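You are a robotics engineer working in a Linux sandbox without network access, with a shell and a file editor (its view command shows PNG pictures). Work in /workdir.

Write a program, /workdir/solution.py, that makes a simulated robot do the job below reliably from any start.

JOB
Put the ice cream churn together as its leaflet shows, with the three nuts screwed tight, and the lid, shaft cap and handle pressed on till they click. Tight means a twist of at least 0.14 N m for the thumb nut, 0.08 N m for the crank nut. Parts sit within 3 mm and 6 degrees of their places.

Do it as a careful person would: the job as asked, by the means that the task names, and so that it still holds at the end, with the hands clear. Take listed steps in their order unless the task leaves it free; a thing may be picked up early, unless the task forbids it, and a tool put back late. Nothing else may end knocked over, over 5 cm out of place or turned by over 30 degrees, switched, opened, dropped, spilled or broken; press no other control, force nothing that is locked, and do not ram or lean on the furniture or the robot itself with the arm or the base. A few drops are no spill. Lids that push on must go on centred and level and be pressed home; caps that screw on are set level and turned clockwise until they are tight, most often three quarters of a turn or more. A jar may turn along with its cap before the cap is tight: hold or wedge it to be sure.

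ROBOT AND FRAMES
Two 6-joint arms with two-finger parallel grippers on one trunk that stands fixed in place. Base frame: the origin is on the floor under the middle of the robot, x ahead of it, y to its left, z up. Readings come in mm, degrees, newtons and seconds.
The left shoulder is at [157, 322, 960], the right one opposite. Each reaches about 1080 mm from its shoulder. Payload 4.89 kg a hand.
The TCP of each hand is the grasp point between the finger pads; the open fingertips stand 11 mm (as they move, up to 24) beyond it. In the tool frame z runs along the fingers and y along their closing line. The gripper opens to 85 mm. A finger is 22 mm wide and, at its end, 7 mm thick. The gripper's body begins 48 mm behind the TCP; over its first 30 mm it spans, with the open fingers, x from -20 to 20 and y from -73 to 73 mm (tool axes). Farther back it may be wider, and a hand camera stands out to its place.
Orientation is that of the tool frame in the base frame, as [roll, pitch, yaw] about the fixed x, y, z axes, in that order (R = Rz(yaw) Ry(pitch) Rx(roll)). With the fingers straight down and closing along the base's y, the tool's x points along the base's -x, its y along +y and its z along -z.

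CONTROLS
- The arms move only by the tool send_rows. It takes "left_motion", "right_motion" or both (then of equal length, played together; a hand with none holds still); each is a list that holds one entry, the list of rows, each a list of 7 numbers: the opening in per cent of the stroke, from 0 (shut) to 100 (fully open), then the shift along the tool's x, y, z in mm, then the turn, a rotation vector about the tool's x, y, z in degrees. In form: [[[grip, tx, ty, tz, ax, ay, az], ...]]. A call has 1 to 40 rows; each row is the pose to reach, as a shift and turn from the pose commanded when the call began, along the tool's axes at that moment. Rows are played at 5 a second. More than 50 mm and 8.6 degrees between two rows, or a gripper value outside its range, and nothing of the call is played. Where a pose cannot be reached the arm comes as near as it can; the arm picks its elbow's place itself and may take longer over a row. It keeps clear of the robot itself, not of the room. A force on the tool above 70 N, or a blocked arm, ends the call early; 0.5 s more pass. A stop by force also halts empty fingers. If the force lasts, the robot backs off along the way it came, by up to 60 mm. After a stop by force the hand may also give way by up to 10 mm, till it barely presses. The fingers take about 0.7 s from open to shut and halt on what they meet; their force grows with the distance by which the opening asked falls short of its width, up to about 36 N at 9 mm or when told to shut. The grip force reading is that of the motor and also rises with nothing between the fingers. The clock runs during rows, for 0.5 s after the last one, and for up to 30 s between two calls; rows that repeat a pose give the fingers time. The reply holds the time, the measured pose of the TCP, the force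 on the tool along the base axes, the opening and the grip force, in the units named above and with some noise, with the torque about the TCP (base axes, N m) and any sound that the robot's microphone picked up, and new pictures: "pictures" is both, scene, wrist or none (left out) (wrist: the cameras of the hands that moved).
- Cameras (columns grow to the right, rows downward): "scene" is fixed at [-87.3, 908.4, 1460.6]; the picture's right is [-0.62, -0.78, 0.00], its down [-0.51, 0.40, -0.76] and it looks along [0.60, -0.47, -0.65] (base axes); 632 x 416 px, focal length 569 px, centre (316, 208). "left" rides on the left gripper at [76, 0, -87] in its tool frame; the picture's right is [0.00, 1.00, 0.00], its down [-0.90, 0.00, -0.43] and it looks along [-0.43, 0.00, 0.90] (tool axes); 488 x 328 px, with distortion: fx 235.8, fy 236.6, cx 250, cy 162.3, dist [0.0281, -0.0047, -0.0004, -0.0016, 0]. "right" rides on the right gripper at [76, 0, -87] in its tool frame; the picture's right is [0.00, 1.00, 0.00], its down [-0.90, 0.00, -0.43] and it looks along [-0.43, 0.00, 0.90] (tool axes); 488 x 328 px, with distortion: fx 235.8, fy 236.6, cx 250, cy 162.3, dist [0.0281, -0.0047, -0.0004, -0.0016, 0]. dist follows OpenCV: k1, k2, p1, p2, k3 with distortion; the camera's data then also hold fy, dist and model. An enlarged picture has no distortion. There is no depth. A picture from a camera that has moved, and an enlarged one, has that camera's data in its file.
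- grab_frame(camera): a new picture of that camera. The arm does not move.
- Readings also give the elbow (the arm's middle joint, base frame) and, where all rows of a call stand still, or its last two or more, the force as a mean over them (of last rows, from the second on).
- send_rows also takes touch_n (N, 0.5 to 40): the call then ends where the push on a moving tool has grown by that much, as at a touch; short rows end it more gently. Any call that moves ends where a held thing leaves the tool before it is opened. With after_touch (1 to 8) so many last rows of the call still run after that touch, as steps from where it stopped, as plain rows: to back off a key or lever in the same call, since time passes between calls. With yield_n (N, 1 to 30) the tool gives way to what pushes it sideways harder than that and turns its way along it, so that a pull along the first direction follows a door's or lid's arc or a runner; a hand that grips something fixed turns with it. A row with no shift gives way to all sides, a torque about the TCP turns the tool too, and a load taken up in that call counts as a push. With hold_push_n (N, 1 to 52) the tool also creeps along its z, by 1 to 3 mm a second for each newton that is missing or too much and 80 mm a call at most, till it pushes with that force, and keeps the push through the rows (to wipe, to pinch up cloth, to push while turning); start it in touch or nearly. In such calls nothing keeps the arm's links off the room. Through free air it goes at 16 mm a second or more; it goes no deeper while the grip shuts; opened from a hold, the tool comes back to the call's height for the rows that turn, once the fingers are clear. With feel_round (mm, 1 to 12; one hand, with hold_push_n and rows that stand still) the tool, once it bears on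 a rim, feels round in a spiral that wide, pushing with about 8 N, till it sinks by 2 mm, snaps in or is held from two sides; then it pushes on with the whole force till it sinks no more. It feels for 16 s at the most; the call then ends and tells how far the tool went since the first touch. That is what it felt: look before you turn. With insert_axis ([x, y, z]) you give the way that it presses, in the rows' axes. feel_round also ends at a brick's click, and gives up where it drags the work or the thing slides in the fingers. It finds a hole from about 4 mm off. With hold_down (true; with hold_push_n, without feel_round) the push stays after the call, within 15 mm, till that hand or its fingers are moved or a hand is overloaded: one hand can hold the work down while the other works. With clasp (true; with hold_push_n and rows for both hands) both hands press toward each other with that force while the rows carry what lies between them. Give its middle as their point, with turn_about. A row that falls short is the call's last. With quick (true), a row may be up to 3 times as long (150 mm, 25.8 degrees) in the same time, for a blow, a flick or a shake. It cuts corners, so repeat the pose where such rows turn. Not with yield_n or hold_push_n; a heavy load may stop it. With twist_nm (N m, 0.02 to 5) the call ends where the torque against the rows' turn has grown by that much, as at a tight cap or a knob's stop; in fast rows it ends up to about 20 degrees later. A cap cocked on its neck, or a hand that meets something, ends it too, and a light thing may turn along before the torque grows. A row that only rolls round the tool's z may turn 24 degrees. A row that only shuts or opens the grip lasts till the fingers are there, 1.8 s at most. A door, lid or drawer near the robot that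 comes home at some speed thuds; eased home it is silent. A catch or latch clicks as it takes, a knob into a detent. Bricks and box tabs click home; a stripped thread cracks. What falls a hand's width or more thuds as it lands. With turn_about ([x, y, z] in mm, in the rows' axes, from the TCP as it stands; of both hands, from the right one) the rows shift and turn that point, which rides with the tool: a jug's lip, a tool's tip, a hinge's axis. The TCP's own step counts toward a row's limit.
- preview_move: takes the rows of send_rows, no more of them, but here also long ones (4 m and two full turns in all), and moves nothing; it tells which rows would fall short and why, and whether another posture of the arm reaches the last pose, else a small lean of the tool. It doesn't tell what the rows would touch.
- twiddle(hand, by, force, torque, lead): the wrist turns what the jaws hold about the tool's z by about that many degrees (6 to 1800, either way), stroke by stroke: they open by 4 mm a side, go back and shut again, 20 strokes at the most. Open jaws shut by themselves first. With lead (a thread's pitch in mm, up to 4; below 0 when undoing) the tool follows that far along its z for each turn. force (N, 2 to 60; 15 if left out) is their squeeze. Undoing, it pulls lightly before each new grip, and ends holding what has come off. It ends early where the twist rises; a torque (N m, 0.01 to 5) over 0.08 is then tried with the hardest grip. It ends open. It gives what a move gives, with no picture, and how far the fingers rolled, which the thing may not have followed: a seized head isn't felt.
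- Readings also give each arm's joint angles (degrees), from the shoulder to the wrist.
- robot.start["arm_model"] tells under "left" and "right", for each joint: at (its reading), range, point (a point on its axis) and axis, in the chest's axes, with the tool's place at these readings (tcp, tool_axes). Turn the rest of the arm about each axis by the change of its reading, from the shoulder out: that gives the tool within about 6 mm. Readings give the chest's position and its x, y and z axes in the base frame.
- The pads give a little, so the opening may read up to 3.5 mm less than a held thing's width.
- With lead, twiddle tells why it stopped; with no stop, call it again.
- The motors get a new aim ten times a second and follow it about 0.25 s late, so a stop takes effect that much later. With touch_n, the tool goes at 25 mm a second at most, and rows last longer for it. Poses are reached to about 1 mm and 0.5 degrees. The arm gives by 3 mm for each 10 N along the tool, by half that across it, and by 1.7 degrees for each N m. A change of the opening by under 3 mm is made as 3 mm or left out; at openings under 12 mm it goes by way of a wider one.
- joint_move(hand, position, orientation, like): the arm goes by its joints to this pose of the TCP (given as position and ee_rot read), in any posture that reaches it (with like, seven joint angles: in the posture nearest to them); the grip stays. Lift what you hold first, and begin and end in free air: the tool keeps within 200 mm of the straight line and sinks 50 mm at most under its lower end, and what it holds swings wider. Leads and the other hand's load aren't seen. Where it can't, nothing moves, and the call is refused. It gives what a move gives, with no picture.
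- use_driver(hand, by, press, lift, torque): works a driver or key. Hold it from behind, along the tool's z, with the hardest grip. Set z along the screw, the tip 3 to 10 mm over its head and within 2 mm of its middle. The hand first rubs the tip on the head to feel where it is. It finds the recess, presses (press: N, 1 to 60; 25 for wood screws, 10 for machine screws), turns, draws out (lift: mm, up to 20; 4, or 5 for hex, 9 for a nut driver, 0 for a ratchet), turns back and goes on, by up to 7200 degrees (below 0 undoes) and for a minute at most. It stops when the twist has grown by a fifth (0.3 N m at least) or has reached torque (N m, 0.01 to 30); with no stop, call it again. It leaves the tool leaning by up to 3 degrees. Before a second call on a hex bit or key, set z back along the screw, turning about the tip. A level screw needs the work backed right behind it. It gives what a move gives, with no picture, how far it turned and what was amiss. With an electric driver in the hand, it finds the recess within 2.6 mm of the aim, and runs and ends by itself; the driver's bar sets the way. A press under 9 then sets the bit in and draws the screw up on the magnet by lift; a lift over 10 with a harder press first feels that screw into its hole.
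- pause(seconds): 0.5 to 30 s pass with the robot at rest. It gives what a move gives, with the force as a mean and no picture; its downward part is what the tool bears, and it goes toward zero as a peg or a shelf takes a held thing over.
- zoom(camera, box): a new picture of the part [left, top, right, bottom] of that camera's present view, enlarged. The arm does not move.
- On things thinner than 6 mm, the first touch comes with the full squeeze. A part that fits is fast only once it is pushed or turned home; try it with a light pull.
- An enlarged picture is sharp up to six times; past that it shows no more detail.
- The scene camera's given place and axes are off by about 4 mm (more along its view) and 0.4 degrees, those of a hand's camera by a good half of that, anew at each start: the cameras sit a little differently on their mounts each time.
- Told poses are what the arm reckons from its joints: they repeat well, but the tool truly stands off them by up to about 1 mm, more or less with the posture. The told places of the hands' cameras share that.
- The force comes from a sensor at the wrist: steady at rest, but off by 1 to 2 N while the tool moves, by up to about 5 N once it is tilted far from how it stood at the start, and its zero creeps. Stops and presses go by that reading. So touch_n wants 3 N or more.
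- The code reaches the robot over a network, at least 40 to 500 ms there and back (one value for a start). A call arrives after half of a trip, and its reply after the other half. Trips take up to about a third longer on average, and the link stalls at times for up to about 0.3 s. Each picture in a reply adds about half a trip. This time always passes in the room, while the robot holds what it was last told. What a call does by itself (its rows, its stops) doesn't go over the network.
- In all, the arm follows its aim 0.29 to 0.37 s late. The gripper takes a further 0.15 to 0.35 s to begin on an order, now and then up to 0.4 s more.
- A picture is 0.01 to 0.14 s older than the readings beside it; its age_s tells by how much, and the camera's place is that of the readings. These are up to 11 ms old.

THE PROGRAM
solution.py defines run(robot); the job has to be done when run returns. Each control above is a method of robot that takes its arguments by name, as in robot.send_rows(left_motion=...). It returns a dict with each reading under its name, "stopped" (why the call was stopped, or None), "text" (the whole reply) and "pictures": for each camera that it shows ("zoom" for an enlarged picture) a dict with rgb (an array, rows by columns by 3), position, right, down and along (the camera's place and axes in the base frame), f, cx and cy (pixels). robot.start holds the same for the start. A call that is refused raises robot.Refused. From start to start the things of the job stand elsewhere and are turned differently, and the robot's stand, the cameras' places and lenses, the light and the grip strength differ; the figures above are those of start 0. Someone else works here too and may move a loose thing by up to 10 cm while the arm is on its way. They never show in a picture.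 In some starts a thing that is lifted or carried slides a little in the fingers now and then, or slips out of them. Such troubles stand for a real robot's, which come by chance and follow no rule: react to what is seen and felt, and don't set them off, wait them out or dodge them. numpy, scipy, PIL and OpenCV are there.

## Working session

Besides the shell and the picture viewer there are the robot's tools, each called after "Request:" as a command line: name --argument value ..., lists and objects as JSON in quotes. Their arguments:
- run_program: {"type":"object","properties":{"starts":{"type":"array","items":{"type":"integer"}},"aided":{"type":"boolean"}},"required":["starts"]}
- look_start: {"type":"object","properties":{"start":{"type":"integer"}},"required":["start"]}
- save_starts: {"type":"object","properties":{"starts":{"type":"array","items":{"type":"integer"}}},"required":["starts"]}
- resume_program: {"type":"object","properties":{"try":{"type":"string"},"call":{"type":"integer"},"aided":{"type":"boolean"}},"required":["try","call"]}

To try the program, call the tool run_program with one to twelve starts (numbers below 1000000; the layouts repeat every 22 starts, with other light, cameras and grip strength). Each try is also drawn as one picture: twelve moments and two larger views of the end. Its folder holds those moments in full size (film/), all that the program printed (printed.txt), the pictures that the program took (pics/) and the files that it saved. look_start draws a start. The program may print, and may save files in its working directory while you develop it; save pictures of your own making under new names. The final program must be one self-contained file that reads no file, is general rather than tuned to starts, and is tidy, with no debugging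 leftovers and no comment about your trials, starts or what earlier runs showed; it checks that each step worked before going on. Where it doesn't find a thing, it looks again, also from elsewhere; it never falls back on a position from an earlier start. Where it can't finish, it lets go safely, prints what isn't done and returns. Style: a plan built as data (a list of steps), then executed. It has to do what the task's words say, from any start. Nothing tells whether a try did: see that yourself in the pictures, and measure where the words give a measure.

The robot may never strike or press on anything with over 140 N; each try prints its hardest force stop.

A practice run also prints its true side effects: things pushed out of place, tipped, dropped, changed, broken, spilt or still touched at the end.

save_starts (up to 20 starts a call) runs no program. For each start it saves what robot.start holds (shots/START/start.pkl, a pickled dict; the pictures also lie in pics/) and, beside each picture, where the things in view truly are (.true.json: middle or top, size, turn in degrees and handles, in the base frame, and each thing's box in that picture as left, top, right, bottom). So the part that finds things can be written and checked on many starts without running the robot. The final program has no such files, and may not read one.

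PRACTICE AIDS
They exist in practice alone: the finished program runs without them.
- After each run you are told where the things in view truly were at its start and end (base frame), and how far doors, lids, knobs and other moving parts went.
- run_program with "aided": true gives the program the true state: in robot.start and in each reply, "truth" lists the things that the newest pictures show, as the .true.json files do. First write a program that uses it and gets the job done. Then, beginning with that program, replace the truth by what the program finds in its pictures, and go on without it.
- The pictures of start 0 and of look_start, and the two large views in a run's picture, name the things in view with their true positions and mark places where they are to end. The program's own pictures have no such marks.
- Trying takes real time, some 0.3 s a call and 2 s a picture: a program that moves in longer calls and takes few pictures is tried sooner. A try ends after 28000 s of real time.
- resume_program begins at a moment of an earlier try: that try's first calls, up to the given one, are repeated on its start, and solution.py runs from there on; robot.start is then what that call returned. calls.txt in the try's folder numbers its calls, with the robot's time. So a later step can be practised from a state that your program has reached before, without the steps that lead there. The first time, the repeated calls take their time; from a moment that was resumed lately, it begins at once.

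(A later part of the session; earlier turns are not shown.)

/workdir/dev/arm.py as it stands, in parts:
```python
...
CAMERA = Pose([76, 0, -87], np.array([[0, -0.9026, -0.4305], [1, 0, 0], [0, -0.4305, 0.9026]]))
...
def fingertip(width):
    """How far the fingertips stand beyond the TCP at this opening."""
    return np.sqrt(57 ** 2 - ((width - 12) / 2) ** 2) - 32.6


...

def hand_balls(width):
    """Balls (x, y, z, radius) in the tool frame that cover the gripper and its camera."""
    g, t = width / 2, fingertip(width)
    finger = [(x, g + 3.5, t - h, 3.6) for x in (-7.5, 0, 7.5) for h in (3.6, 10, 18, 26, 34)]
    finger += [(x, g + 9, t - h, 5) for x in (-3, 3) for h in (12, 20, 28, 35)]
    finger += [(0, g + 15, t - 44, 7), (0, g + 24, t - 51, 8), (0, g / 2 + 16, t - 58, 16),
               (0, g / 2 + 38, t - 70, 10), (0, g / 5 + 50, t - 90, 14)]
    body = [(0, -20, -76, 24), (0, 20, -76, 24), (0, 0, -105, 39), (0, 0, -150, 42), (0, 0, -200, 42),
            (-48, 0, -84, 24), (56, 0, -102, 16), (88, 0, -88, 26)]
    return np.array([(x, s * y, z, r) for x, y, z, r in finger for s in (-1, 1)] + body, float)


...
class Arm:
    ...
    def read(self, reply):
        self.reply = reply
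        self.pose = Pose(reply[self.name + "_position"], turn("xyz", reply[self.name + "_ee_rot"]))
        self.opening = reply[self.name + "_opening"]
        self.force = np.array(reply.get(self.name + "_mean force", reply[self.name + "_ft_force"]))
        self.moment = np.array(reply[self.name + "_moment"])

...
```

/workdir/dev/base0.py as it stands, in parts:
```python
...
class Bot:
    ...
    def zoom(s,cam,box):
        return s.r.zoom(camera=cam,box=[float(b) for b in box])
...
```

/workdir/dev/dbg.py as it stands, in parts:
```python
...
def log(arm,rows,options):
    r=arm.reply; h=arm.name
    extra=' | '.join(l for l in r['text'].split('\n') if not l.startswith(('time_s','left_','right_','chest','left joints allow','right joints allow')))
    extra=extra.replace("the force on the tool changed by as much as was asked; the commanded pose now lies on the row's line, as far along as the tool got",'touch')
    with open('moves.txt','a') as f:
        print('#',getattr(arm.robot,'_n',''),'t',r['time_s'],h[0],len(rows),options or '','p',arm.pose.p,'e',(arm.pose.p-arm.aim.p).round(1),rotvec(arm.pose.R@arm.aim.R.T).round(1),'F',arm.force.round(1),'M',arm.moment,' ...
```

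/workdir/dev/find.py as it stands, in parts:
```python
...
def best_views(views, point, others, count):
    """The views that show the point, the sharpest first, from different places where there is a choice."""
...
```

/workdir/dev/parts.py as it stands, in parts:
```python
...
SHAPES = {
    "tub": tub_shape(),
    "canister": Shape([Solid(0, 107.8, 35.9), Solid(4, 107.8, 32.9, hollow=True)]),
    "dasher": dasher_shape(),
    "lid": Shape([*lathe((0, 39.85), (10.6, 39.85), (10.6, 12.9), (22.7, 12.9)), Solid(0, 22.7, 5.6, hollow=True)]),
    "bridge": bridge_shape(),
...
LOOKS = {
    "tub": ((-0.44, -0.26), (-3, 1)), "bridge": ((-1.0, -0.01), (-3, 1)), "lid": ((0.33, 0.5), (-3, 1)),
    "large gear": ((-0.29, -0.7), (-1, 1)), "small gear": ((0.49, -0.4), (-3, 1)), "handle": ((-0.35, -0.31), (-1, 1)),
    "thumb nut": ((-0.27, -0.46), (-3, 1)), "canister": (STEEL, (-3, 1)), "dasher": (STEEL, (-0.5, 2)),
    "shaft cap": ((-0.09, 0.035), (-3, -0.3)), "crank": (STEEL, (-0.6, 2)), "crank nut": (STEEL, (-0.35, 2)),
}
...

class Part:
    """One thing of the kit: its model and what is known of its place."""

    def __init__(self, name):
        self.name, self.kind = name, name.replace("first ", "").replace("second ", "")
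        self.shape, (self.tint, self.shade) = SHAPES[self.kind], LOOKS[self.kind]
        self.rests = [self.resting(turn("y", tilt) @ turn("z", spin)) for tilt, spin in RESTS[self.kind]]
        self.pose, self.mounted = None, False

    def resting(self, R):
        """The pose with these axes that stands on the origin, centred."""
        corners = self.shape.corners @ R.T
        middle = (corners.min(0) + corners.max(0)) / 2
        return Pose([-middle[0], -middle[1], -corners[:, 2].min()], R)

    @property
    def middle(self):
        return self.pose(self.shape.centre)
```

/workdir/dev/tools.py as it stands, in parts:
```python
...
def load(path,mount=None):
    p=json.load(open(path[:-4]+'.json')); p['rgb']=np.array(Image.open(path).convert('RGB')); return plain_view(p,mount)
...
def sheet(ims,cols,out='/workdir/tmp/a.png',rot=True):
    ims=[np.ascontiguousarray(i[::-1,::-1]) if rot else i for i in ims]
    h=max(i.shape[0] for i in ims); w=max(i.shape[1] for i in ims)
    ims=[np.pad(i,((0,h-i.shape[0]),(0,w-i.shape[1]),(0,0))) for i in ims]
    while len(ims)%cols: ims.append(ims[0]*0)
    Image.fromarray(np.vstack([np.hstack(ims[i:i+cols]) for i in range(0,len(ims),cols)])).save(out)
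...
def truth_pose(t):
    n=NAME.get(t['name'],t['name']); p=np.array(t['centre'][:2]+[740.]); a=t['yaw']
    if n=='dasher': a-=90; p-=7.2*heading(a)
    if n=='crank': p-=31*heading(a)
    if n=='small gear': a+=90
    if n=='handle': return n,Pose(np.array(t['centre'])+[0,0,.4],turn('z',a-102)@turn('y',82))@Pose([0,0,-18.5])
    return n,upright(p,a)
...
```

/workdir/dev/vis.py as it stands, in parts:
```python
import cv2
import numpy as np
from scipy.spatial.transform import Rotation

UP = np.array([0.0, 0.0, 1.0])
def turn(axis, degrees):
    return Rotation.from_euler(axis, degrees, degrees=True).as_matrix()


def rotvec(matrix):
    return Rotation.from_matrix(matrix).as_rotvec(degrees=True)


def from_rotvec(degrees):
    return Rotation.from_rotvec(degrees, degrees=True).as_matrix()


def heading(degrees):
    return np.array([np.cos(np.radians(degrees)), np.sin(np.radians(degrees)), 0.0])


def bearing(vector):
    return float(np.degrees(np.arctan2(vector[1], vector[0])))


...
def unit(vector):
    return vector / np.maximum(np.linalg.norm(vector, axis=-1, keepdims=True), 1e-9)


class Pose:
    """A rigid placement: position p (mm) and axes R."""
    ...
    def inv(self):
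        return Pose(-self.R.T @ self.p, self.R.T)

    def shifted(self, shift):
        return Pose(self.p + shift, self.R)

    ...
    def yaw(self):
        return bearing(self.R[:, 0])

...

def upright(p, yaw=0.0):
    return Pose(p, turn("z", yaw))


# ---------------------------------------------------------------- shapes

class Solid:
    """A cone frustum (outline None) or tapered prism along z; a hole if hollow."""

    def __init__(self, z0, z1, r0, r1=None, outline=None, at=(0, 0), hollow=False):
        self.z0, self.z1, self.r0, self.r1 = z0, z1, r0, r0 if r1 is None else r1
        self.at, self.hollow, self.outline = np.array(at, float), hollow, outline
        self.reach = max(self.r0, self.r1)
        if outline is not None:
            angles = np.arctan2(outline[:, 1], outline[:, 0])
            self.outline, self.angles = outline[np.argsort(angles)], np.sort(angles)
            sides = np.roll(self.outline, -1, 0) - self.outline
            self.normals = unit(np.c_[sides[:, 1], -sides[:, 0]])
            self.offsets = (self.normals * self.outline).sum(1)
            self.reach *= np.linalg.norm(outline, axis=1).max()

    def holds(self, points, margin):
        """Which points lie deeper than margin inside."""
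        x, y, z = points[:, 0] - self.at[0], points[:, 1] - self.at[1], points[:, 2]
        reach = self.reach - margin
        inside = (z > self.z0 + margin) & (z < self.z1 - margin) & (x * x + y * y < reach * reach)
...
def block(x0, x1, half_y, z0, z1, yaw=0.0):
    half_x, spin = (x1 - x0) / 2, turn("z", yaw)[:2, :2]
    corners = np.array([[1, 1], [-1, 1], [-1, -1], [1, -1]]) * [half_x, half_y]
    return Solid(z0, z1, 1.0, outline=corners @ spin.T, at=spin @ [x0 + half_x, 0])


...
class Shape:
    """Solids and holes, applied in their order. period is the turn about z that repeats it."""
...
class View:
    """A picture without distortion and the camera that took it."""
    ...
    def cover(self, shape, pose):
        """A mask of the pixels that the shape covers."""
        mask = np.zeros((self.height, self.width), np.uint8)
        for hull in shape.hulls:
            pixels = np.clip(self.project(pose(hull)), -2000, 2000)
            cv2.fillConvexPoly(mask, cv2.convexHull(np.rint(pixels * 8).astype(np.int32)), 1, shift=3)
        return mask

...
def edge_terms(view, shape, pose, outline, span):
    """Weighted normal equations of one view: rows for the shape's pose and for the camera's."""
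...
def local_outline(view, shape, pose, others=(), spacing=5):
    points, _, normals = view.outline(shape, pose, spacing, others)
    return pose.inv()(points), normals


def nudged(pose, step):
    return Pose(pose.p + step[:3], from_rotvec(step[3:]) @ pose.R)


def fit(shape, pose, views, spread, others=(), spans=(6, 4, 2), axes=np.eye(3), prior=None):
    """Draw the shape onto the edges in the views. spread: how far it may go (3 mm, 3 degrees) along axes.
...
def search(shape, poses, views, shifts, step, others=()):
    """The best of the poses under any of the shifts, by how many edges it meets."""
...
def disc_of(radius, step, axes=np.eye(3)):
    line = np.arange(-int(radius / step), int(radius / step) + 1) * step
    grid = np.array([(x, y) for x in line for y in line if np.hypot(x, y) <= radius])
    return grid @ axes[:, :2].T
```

View /workdir/tmp/a.png

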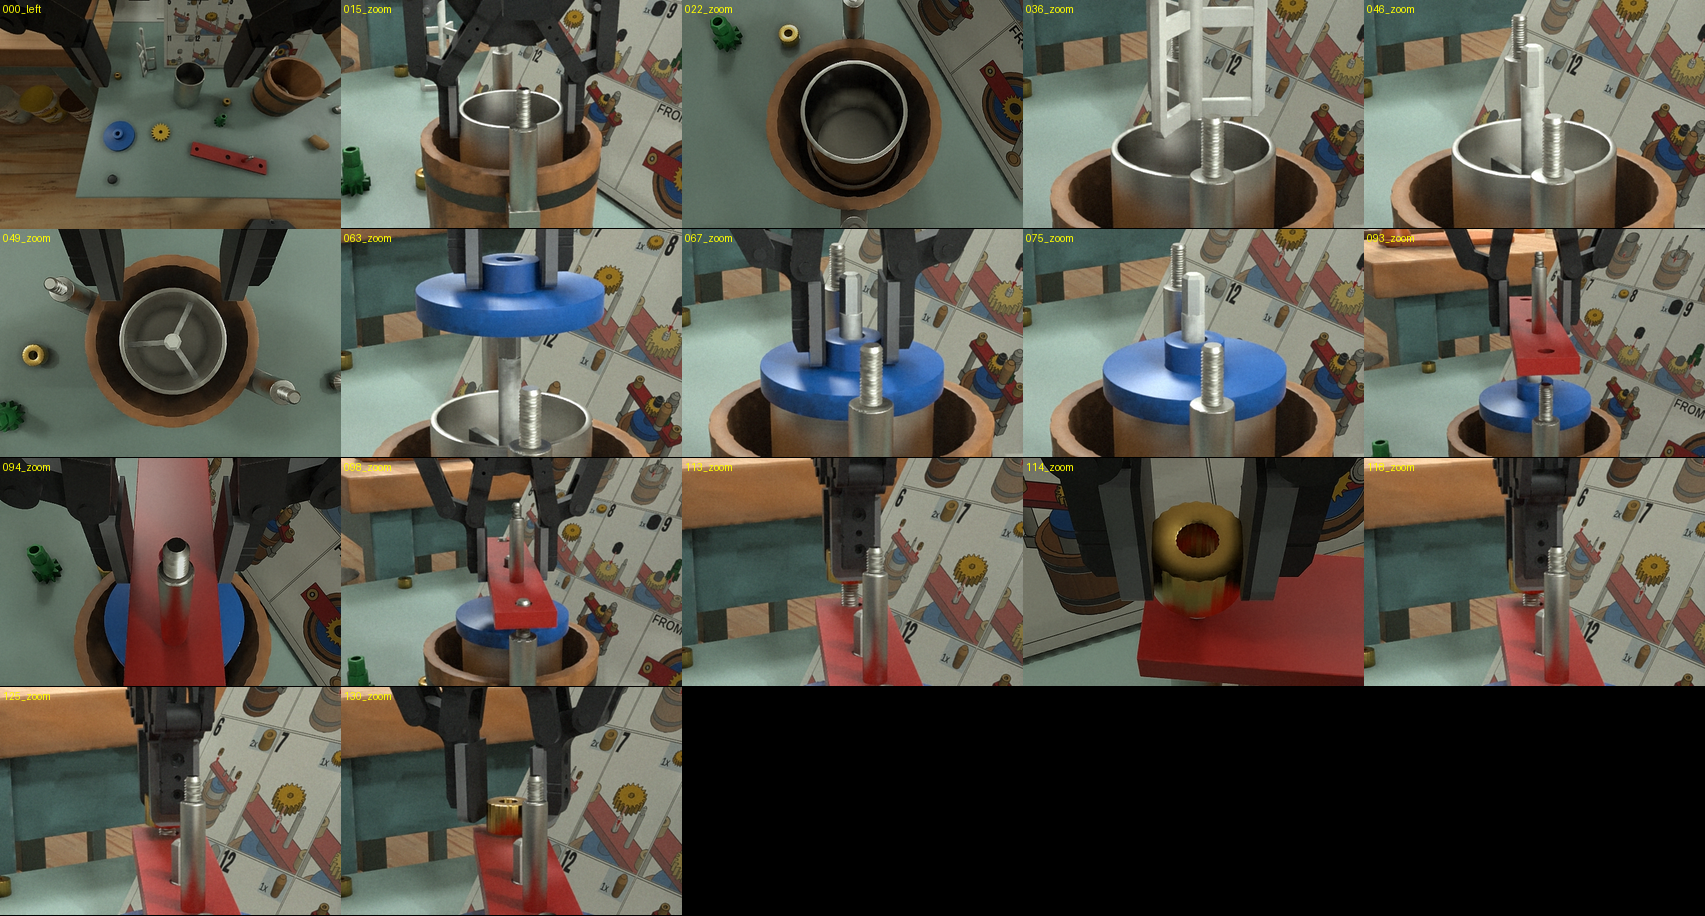

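```bash
cd /workdir; python - <<'E'
s=open('/workdir/dev/arm.py').read()
s=s.replace('''def hand_balls(width):''','''def finger_shape(width):
    """The fingers in the tool frame, as far as they block the hand camera's view."""
    g, t = width / 2, fingertip(width)
    pieces = ((g, g + 7.5, 11.3, t - 38, t + 0.3), (g + 7, g + 15, 8.5, t - 38, t - 4), (g + 1, g + 22, 14, t - 50, t - 36),
              (g / 2 + 4, g + 35, 20, t - 70, t - 43))
    return Shape([block(*piece, yaw) for piece in pieces for yaw in (90, -90)], 360)


def hand_balls(width):''')
open('/workdir/dev/arm.py','w').write(s)
E
cat > tmp/h1.py <<'E'
exec(open('/workdir/dev/tools.py').read()); exec(open('/workdir/dev/arm.py').read())
ims=[]
M=Pose([0.79,-2.36,-1.21],from_rotvec([-.19,-.03,-.03]))
for f,w in (('runs/010_start0/pics/000_left.png',85),('runs/010_start0/pics/049_zoom.png',40),('runs/011_start0/pics/094_zoom.png',34),('runs/011_start0/pics/114_zoom.png',19.6)):
    v=load(f,M); tool=v.told@CAMERA.inv()
    m=v.cover(finger_shape(w),tool); im=v.rgb.copy(); im=(255*(im/255)**.6).astype(np.uint8)
    im[cv2.morphologyEx(m,cv2.MORPH_GRADIENT,np.ones((2,2)))>0]=(255,0,255); ims.append(im)
sheet(ims,2)
E
python tmp/h1.py
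```

```text
(no output)
```

View /workdir/tmp/a.png

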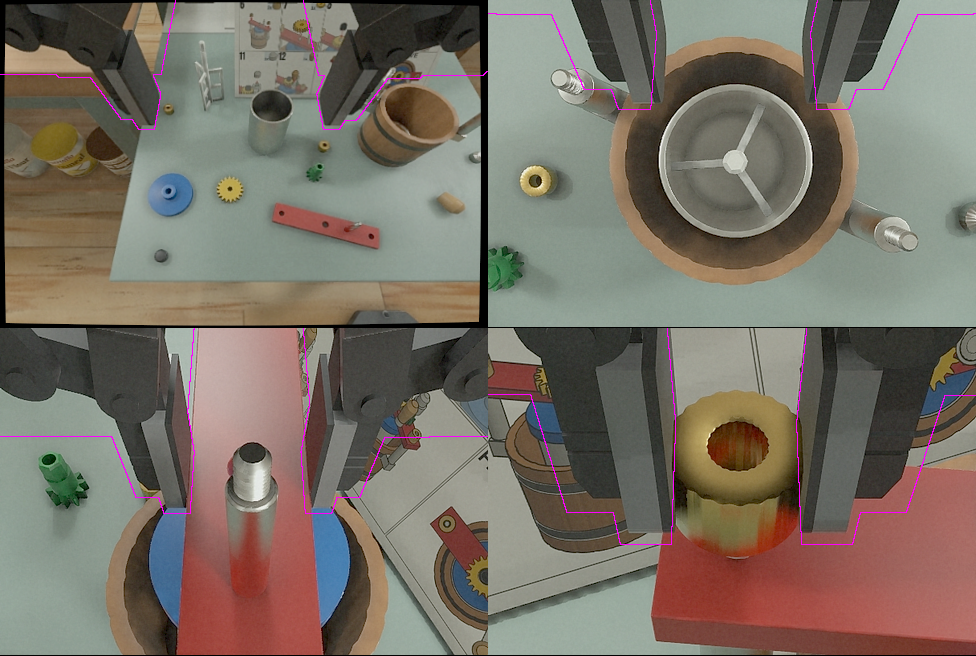

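```bash
cd /workdir; python - <<'E'
s=open('/workdir/dev/vis.py').read()
s=s.replace('''import cv2
import numpy as np
''','''"""Assembles the ice cream churn: finds each part with the hand camera, takes it, seats it and checks it."""
from typing import NamedTuple

import cv2
import numpy as np
''')
s=s.replace('''def upright(p, yaw=0.0):
    return Pose(p, turn("z", yaw))
''','''def upright(p, yaw=0.0):
    return Pose(p, turn("z", yaw))


def swung(pose, centre, degrees):
    """The pose turned about the vertical through centre."""
    return upright(centre, degrees) @ Pose(-np.asarray(centre)) @ pose


def blend(a, b, share):
    return Pose(a.p + (b.p - a.p) * share, from_rotvec(rotvec(b.R @ a.R.T) * share) @ a.R)


def apart(a, b):
    """The distance in mm and the angle in degrees between two poses."""
    return np.linalg.norm(a.p - b.p), np.linalg.norm(rotvec(a.R @ b.R.T))


def level(vector):
    return np.array([vector[0], vector[1], 0.0])


def ball(centre, radius):
    return np.asarray(centre) + radius * np.vstack([np.eye(3), -np.eye(3)])
''')
s+='''

def calibrate(shape, pose, views):
    """How the camera sits on its mount, from views of one upright thing. Returns the mount and the thing's pose."""
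    mount, start, shifts = Pose(), pose, []
    for view in views:
        view.camera = view.told
        seen, _ = search(shape, [pose], [view], disc_of(10, 1), 1.5)
        shifts.append(pose.p - fit(shape, seen, [view], (5, 5, 3, 0.01, 0.01, 3))[0].p)
    shifts = np.array(shifts)
    stiffness = 1 / np.square(np.r_[2.5, 2.5, 2.5, 0.3, 0.3, 0.3, 9, 9, 0.3, 0.01, 0.01, 5, np.full(shifts.size, 0.15)])
    for span in (4, 4, 3, 3, 2, 2):
        hessian = np.diag(stiffness)
        gradient = -stiffness * np.r_[mount.p, rotvec(mount.R), pose.p - start.p, rotvec(pose.R @ start.R.T), shifts.ravel()]
        for k, view in enumerate(views):
            view.camera = (view.told @ mount).shifted(shifts[k])
            by_pose, by_camera, offsets, weights, _ = edge_terms(view, shape, pose, local_outline(view, shape, pose), span)
            rows, own = np.c_[by_camera, by_pose, -by_pose[:, :3]], np.r_[0:12, 12 + 3 * k:15 + 3 * k]
            hessian[np.ix_(own, own)] += (rows.T * weights) @ rows * 0.25
            gradient[own] += (rows.T * weights) @ offsets * 0.25
        step = np.linalg.solve(hessian, gradient)
        mount, pose = mount @ Pose(step[:3], from_rotvec(step[3:6])), nudged(pose, step[6:12])
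        shifts = shifts + step[12:].reshape(-1, 3)
    for view in views:
        view.camera = view.told @ mount
    return mount, pose, float(np.abs(shifts).max())
'''
open('/workdir/dev/vis.py','w').write(s)
E
cat > tmp/k1.py <<'E'
exec(open('/workdir/dev/tools.py').read())
for s,ref in ((0,[0.79,-2.36,-1.21,-.19,-.03,-.03]),(3,[1.15,-1.37,1.84,.14,.24,.04])):
    d=f'runs/013_start{s}'; meta,things,tp,ty=pickle.load(open(d+'/meta.pkl','rb')); F=sorted(glob.glob(d+'/pics/*zoom.png'))
    for name in ('churn tub','gear bridge'):
      for sv in (0,1):
        t=[t for t in things if t['name']==name][0]; n,p=truth_pose(t)
        V=[load(f) for f,m in zip(F,meta) if m[0]==name]
        if sv: V+=best_views([load(f) for f in F[:6]],p.p+UP*30,[],3)
        t0=time.time(); M,q,w=calibrate(SHAPES[n],p.shifted([2,-2,0]),V)
        print(s,n,sv,np.r_[M.p,rotvec(M.R)]-ref,q.p-p.p,round(w,2),round(time.time()-t0,1))
E
python tmp/k1.py
```

```text
0 tub 0 [ 0.2   0.23 -0.03  0.04 -0.03 -0.  ] [-0.56  0.05  0.03] 0.04 0.8
0 tub 1 [ 0.39  0.19 -0.1   0.02 -0.06 -0.03] [-0.57  0.06  0.05] 0.05 1.2
0 bridge 0 [-0.33  0.21 -0.24  0.03  0.04  0.03] [-0.31 -0.13  0.1 ] 0.09 0.3
0 bridge 1 [-0.04  0.03 -0.19 -0.   -0.01 -0.03] [-0.32 -0.12  0.1 ] 0.1 0.5
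3 tub 0 [-0.01 -0.03 -0.    0.   -0.02 -0.01] [-0.32  1.06 -0.02] 0.1 0.8
3 tub 1 [ 0.21 -0.04 -0.05 -0.01 -0.06 -0.  ] [-0.34  1.08  0.05] 0.11 1.2
3 bridge 0 [ 0.17  0.01 -0.44 -0.03 -0.04  0.02] [-0.45  0.03  0.33] 0.08 0.3
3 bridge 1 [ 0.33 -0.25 -0.44 -0.08 -0.06 -0.03] [-0.47  0.05  0.33] 0.08 0.5
```

```bash
cd /workdir; cat > dev/arm.py <<'E'


# ---------------------------------------------------------------- the arm

CAMERA = Pose([76, 0, -87], np.array([[0, -0.9026, -0.4305], [1, 0, 0], [0, -0.4305, 0.9026]]))
STROKE = 85.0
GIVE = 0.33  # mm that the arm gives along the tool for each newton


class Trouble(Exception):
    """Something did not work; the message says how."""


def fingertip(width):
    """How far the fingertips stand beyond the TCP at this opening."""
    return np.sqrt(57 ** 2 - ((width - 12) / 2) ** 2) - 33.1


def tool_axes(yaw):
    """Fingers down, with the camera looking along yaw."""
    return turn("z", yaw) @ np.diag([-1.0, 1.0, -1.0])


def gaze(eye, target, yaw, below=12.0):
    """The tool pose whose camera is at eye and sees the target so many degrees below its picture's middle."""
    z = unit(np.asarray(target, float) - eye)
    x = unit(heading(yaw + 90) - z * (heading(yaw + 90) @ z))
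    return Pose(eye, np.stack([x, np.cross(z, x), z], 1) @ turn("x", -below)) @ CAMERA.inv()


def finger_shape(width):
    """The fingers in the tool frame, as far as they block the hand camera's view."""
    g, t = width / 2, fingertip(width)
    pieces = ((g, g + 7.5, 11.3, t - 38, t), (g + 7, g + 15, 8.5, t - 38, t - 4), (g + 1, g + 22, 14, t - 50, t - 36),
              (g / 2 + 4, g + 35, 20, t - 70, t - 43))
    return Shape([block(*piece, yaw) for piece in pieces for yaw in (90, -90)], 360)


def hand_balls(width):
    """Balls (x, y, z, radius) in the tool frame that cover the gripper and its camera."""
    g, t = width / 2, fingertip(width)
    finger = [(x, g + 3.5, t - h, 3.5) for x in (-7.5, 0, 7.5) for h in (3.5, 10, 18, 26, 34)]
    finger += [(x, g + y, t - 1, 1) for x in (-10, 10) for y in (1, 6)]
    finger += [(x, g + 9, t - h, 5) for x in (-3, 3) for h in (11, 20, 28, 35)]
    finger += [(x, g + y, t - h, 7) for x in (-6, 6) for y, h in ((12, 43), (24, 52))]
    finger += [(0, g / 2 + 16, t - 62, 16), (0, g / 2 + 38, t - 70, 10), (0, g / 5 + 50, t - 90, 14)]
    body = [(0, -20, -74, 24), (0, 20, -74, 24), (0, 0, -105, 39), (0, 0, -150, 42), (0, 0, -200, 42),
            (-48, 0, -84, 24), (56, 0, -102, 16), (88, 0, -88, 26)]
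    return np.array([(x, s * y, z, r) for x, y, z, r in finger for s in (-1, 1)] + body, float)


def box(pose, x, y, z, rounding=0.0, wall=1e4):
    """An obstacle from its ranges in a frame, widened in the plane by rounding; a tube if its wall is thin."""
    ranges = np.array([x, y, z], float)
    return pose @ Pose(ranges.mean(1)), np.diff(ranges)[:, 0] / 2, rounding, wall


def boxes_of(shape, pose):
    """The obstacles that stand for a shape."""
    boxes = []
    for solid in shape.solids:
        frame, heights = pose @ Pose([*solid.at, 0]), (solid.z0, solid.z1)
        if solid.hollow:
            continue
        if solid.outline is not None and len(solid.outline) == 4:
            x, y = solid.offsets[:2]
            boxes.append(box(frame @ upright((0, 0, 0), bearing(solid.normals[0])), (-x, x), (-y, y), heights))
        else:
            bores = [hole.reach for hole in shape.solids if hole.hollow and hole.z1 == solid.z1 and hole.reach > 20]
            boxes.append(box(frame, (0, 0), (0, 0), heights, solid.reach, *[solid.reach - bore for bore in bores]))
    return boxes


def clearance(boxes, balls):
    """The least gap between the obstacles and the balls."""
    balls = balls.reshape(-1, 4)
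    low, high = (balls[:, :3] - balls[:, 3:]).min(0), (balls[:, :3] + balls[:, 3:]).max(0)
    least = 60.0
    for pose, half, rounding, wall in boxes:
        if np.linalg.norm(pose.p - np.clip(pose.p, low, high)) - np.linalg.norm(half) - rounding < least:
            q = np.abs((balls[:, :3] - pose.p) @ pose.R) - half
            side = np.hypot(*np.maximum(q[:, :2], 0).T) + np.minimum(q[:, :2].max(1), 0) - rounding
            side = np.maximum(side, -side - wall)
            gap = np.hypot(np.maximum(side, 0), np.maximum(q[:, 2], 0)) + np.minimum(np.maximum(side, q[:, 2]), 0)
            least = min(least, (gap - balls[:, 3]).min())
    return least


class Arm:
    """One arm: its kinematics, its readings and its moves. aim is the pose last commanded."""

    UPPER, FORE, SIDE, WRIST, TOOL, ROLL = 425.0, 392.0, 134.0, 100.0, 242.0, 173.0

    def __init__(self, robot, name):
        self.robot, self.name = robot, name
        model = robot.start["arm_model"][name]
        self.base = np.array(model["point"][0]) + np.round(robot.start["chest position"])
        self.side = np.sign(model["axis"][0][2])
        self.lens = robot.start["pictures"][name]
        self.mount, self.width, self.sounds = Pose(), STROKE, ""
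        self.read(robot.start)
        self.aim = self.pose

    def read(self, reply):
        self.reply = reply
        self.pose = Pose(reply[self.name + "_position"], turn("xyz", reply[self.name + "_ee_rot"]))
        self.opening = reply[self.name + "_opening"]
        self.force = np.array(reply.get(self.name + "_mean force", reply[self.name + "_ft_force"]))
        self.moment = np.array(reply[self.name + "_moment"])
        self.sounds += " ".join(line for line in reply.get("text", "").splitlines() if line.startswith("heard"))

    def frame(self, p, z):
        """For TCPs p with fingers along z: the wrist's middle, the arm plane's axes and the wrist link."""
        wrist = p - self.TOOL * z
        flat = wrist - self.base
        swing = np.arctan2(flat[..., 1], flat[..., 0]) - self.side * np.arcsin(
            np.minimum(self.SIDE / np.hypot(flat[..., 0], flat[..., 1]), 1))
        ahead = np.stack([np.cos(swing), np.sin(swing), 0 * swing], -1)
        left = np.cross(UP, ahead)
        return wrist, ahead, left, unit(np.cross(z, left))

    def roll(self, pose):
        """The last joint's angle: 0 with the camera toward the shoulder, growing anticlockwise from above."""
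        link = self.frame(pose.p, pose.R[:, 2])[3]
        return float(np.degrees(np.arctan2(link @ -pose.R[:, 1], link @ -pose.R[:, 0])))

    def links(self, poses):
        """The least reach to spare over the poses (below 0 out of reach), and balls that cover the arm."""
        p, R = np.array([pose.p for pose in poses]), np.array([pose.R for pose in poses])
        z = R[:, :, 2]
        wrist, ahead, left, link = self.frame(p, z)
        out = self.side * left
        hub = wrist - self.WRIST * link - self.SIDE * out
        span = np.linalg.norm(hub - self.base, axis=1)
        line = unit(hub - self.base)
        along = np.minimum((span ** 2 + self.UPPER ** 2 - self.FORE ** 2) / (2 * span), self.UPPER)
        elbow = self.base + line * along[:, None] + np.cross(line, left) * np.sqrt(self.UPPER ** 2 - along ** 2)[:, None]
        roll = np.degrees(np.arctan2(-(link * R[:, :, 1]).sum(1), -(link * R[:, :, 0]).sum(1)))
        spare = np.minimum.reduce([self.UPPER + self.FORE - 3 - span, span - 170, 10 * (self.ROLL - np.abs(roll)),
                                   1000 * (0.9 - np.abs((z * left).sum(1))), 1000 * ((link * ahead).sum(1) + 0.6)])
        chains = [(self.base + 138 * out, elbow + 138 * out, 66, 6), (elbow + 138 * out, elbow, 68, 3),
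                  (elbow, hub, 52, 8), (hub - 15 * out, hub + self.SIDE * out, 52, 4),
                  (hub + self.SIDE * out - 20 * link, wrist, 52, 4), (wrist - 20 * z, wrist, 52, 1)]
        balls = [np.c_[a + (b - a) * share, np.full(len(p), radius)]
                 for a, b, radius, count in chains for share in np.linspace(0, 1, count)]
        return spare.min(), np.stack(balls, 1)

    def spare(self, *poses):
        return self.links(poses)[0]

    def gap(self, poses, boxes, width, load=None):
        """The least gap to the obstacles over the poses, or -inf out of reach. load: points in the tool frame."""
        spare, links = self.links(poses)
        if spare < 0:
            return -np.inf
        hand = hand_balls(width) if load is None else np.vstack([hand_balls(width), np.c_[load, np.zeros(len(load))]])
        placed = np.array([np.c_[pose(hand[:, :3]), hand[:, 3]] for pose in poses])
        return min(clearance(boxes, placed), clearance(boxes, links))

    def line(self, a, b, step=44.0, swing=7.5, eased=False):
        """Poses on a straight way from a to b that keeps the last joint within its range."""
        za, zb = a.R[:, 2], b.R[:, 2]
        roll_a, roll_b = self.roll(a), self.roll(b)
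        count = int(max(1, np.ceil(np.linalg.norm(b.p - a.p) / step)))
        while True:
            share = np.linspace(0, 1, count + 1)[:, None]
            if eased:
                share = share - 0.12 * np.sin(2 * np.pi * share)
            p, z = a.p + (b.p - a.p) * share, unit(za + (zb - za) * share)
            link, roll = self.frame(p, z)[3], np.radians(roll_a + (roll_b - roll_a) * share)
            x = -link * np.cos(roll) + np.cross(z, link) * np.sin(roll)
            R = np.stack([x, np.cross(z, x), z], -1)
            turns = np.degrees(Rotation.from_matrix(R[:-1].transpose(0, 2, 1) @ R[1:]).magnitude())
            excess = max(turns.max() / swing, np.linalg.norm(np.diff(p, axis=0), axis=1).max() / step)
            if excess <= 1.001 or count > 300:
                return [Pose(*pair) for pair in zip(p[1:], R[1:])]
            count = max(count + 1, int(count * excess))

    def path(self, *stations, **pace):
        return [pose for a, b in zip(stations, stations[1:]) for pose in self.line(a, b, **pace)]

    def play(self, poses, widths=None, **options):
        """Send the poses as rows, in as many calls as it takes. Returns why it stopped, or None."""
        widths = [self.width] * len(poses) if widths is None else widths
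        for first in range(0, len(poses), 40):
            back, part = self.aim.inv(), poses[first:first + 40]
            rows = [[float(np.clip(100 * width / STROKE, 0, 100)), *map(float, step.p), *map(float, rotvec(step.R))]
                    for width, step in zip(widths[first:], (back @ pose for pose in part))]
            self.read(self.robot.send_rows(**{self.name + "_motion": [rows]}, **options))
            stopped, way = self.reply["stopped"], [self.aim, *part]
            self.aim, self.width = part[-1], widths[first + len(part) - 1]
            if stopped:
                way = [blend(a, b, k / 12) for a, b in zip(way, way[1:]) for k in range(13)]
                nearest = min(way, key=lambda pose: np.hypot(*apart(pose, self.pose)))
                self.aim = nearest if "row's line" in self.reply["text"] else self.pose
            log(self, rows, options)  #DBG
            if stopped:
                return stopped
        return None

    def grip(self, width):
        return self.play([self.aim] * 2, [width] * 2)

    def settle(self, goal, within=0.25):
        """Close the last half millimetre to a pose in free air."""
        for _ in range(4):
            error = goal.p - self.pose.p
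            if np.linalg.norm(level(error)) < within and apart(goal, self.pose)[1] < 0.5:
                return
            self.play([Pose(self.aim.p + level(error), goal.R @ self.pose.R.T @ self.aim.R)])

    def zoom(self, middle, half):
        """An enlarged view round a pixel of this hand's camera; half is its size as a share of the picture's."""
        size = np.array(np.shape(self.lens["rgb"])[1::-1])
        half = np.clip(half, 0.083, 0.48) * size
        middle = np.clip(middle * size, half, size - half)
        reply = self.robot.zoom(camera=self.name, box=[float(v) for v in (*(middle - half), *(middle + half))])
        view = View(reply["pictures"]["zoom"], self.mount)
        view.tool = view.told @ CAMERA.inv()
        view.blockers = [(finger_shape(self.opening), view.tool)]
        return view

    def look(self, points):
        """An enlarged view that takes in the points."""
        local = (self.pose @ CAMERA @ self.mount).inv()(points)
        flat = local[:, :2] / np.maximum(local[:, 2:], 10)
        bulge = 1 + self.lens.get("dist", [0])[0] * np.minimum((flat ** 2).sum(1, keepdims=True), 2)
        pixels = flat * bulge * self.lens["f"] + [self.lens["cx"], self.lens["cy"]]
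        shares = np.clip(pixels / np.shape(self.lens["rgb"])[1::-1], 0, 1)
        return self.zoom((shares.min(0) + shares.max(0)) / 2, np.ptp(shares, axis=0).max() / 2)
E
python - <<'E'
s=open('/workdir/dev/parts.py').read()
s=s.replace('''

class Part:''','''

class Grip(NamedTuple):
    """Where the fingers close on a part."""
    height: float  # of the middle of the contact, over the part's foot
    depth: float  # how far the fingertips pass that middle
    width: float
    lines: tuple = tuple(range(0, 360, 15))  # the bearings of the closing line in the part's frame
    aside: float = 0.0  # from the part's axis, along the closing line


GRIPS = {
    "tub": Grip(90, 8, 8, aside=58.5), "canister": Grip(99, 9, 71.8), "dasher": Grip(122, 10, 10),
    "lid": Grip(18, 5.5, 25.8), "bridge": Grip(6, 4, 34, (90, 270)), "thumb nut": Grip(8, 4, 20.5),
    "large gear": Grip(6, 4, 48.7, tuple(range(10, 360, 20))), "shaft cap": Grip(7, 4.5, 19.9),
    "small gear": Grip(32, 5, 15, tuple(range(30, 360, 60))), "crank": Grip(8, 5.5, 28, (90, 270)),
    "crank nut": Grip(7, 4, 21.9), "handle": Grip(25, 8, 26),
}


class Part:''')
s=s.replace("self.shape, (self.tint, self.shade) = SHAPES[self.kind], LOOKS[self.kind]","self.shape, self.grip, (self.tint, self.shade) = SHAPES[self.kind], GRIPS[self.kind], LOOKS[self.kind]")
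open('/workdir/dev/parts.py','w').write(s)
E
```

```text
(no output)
```

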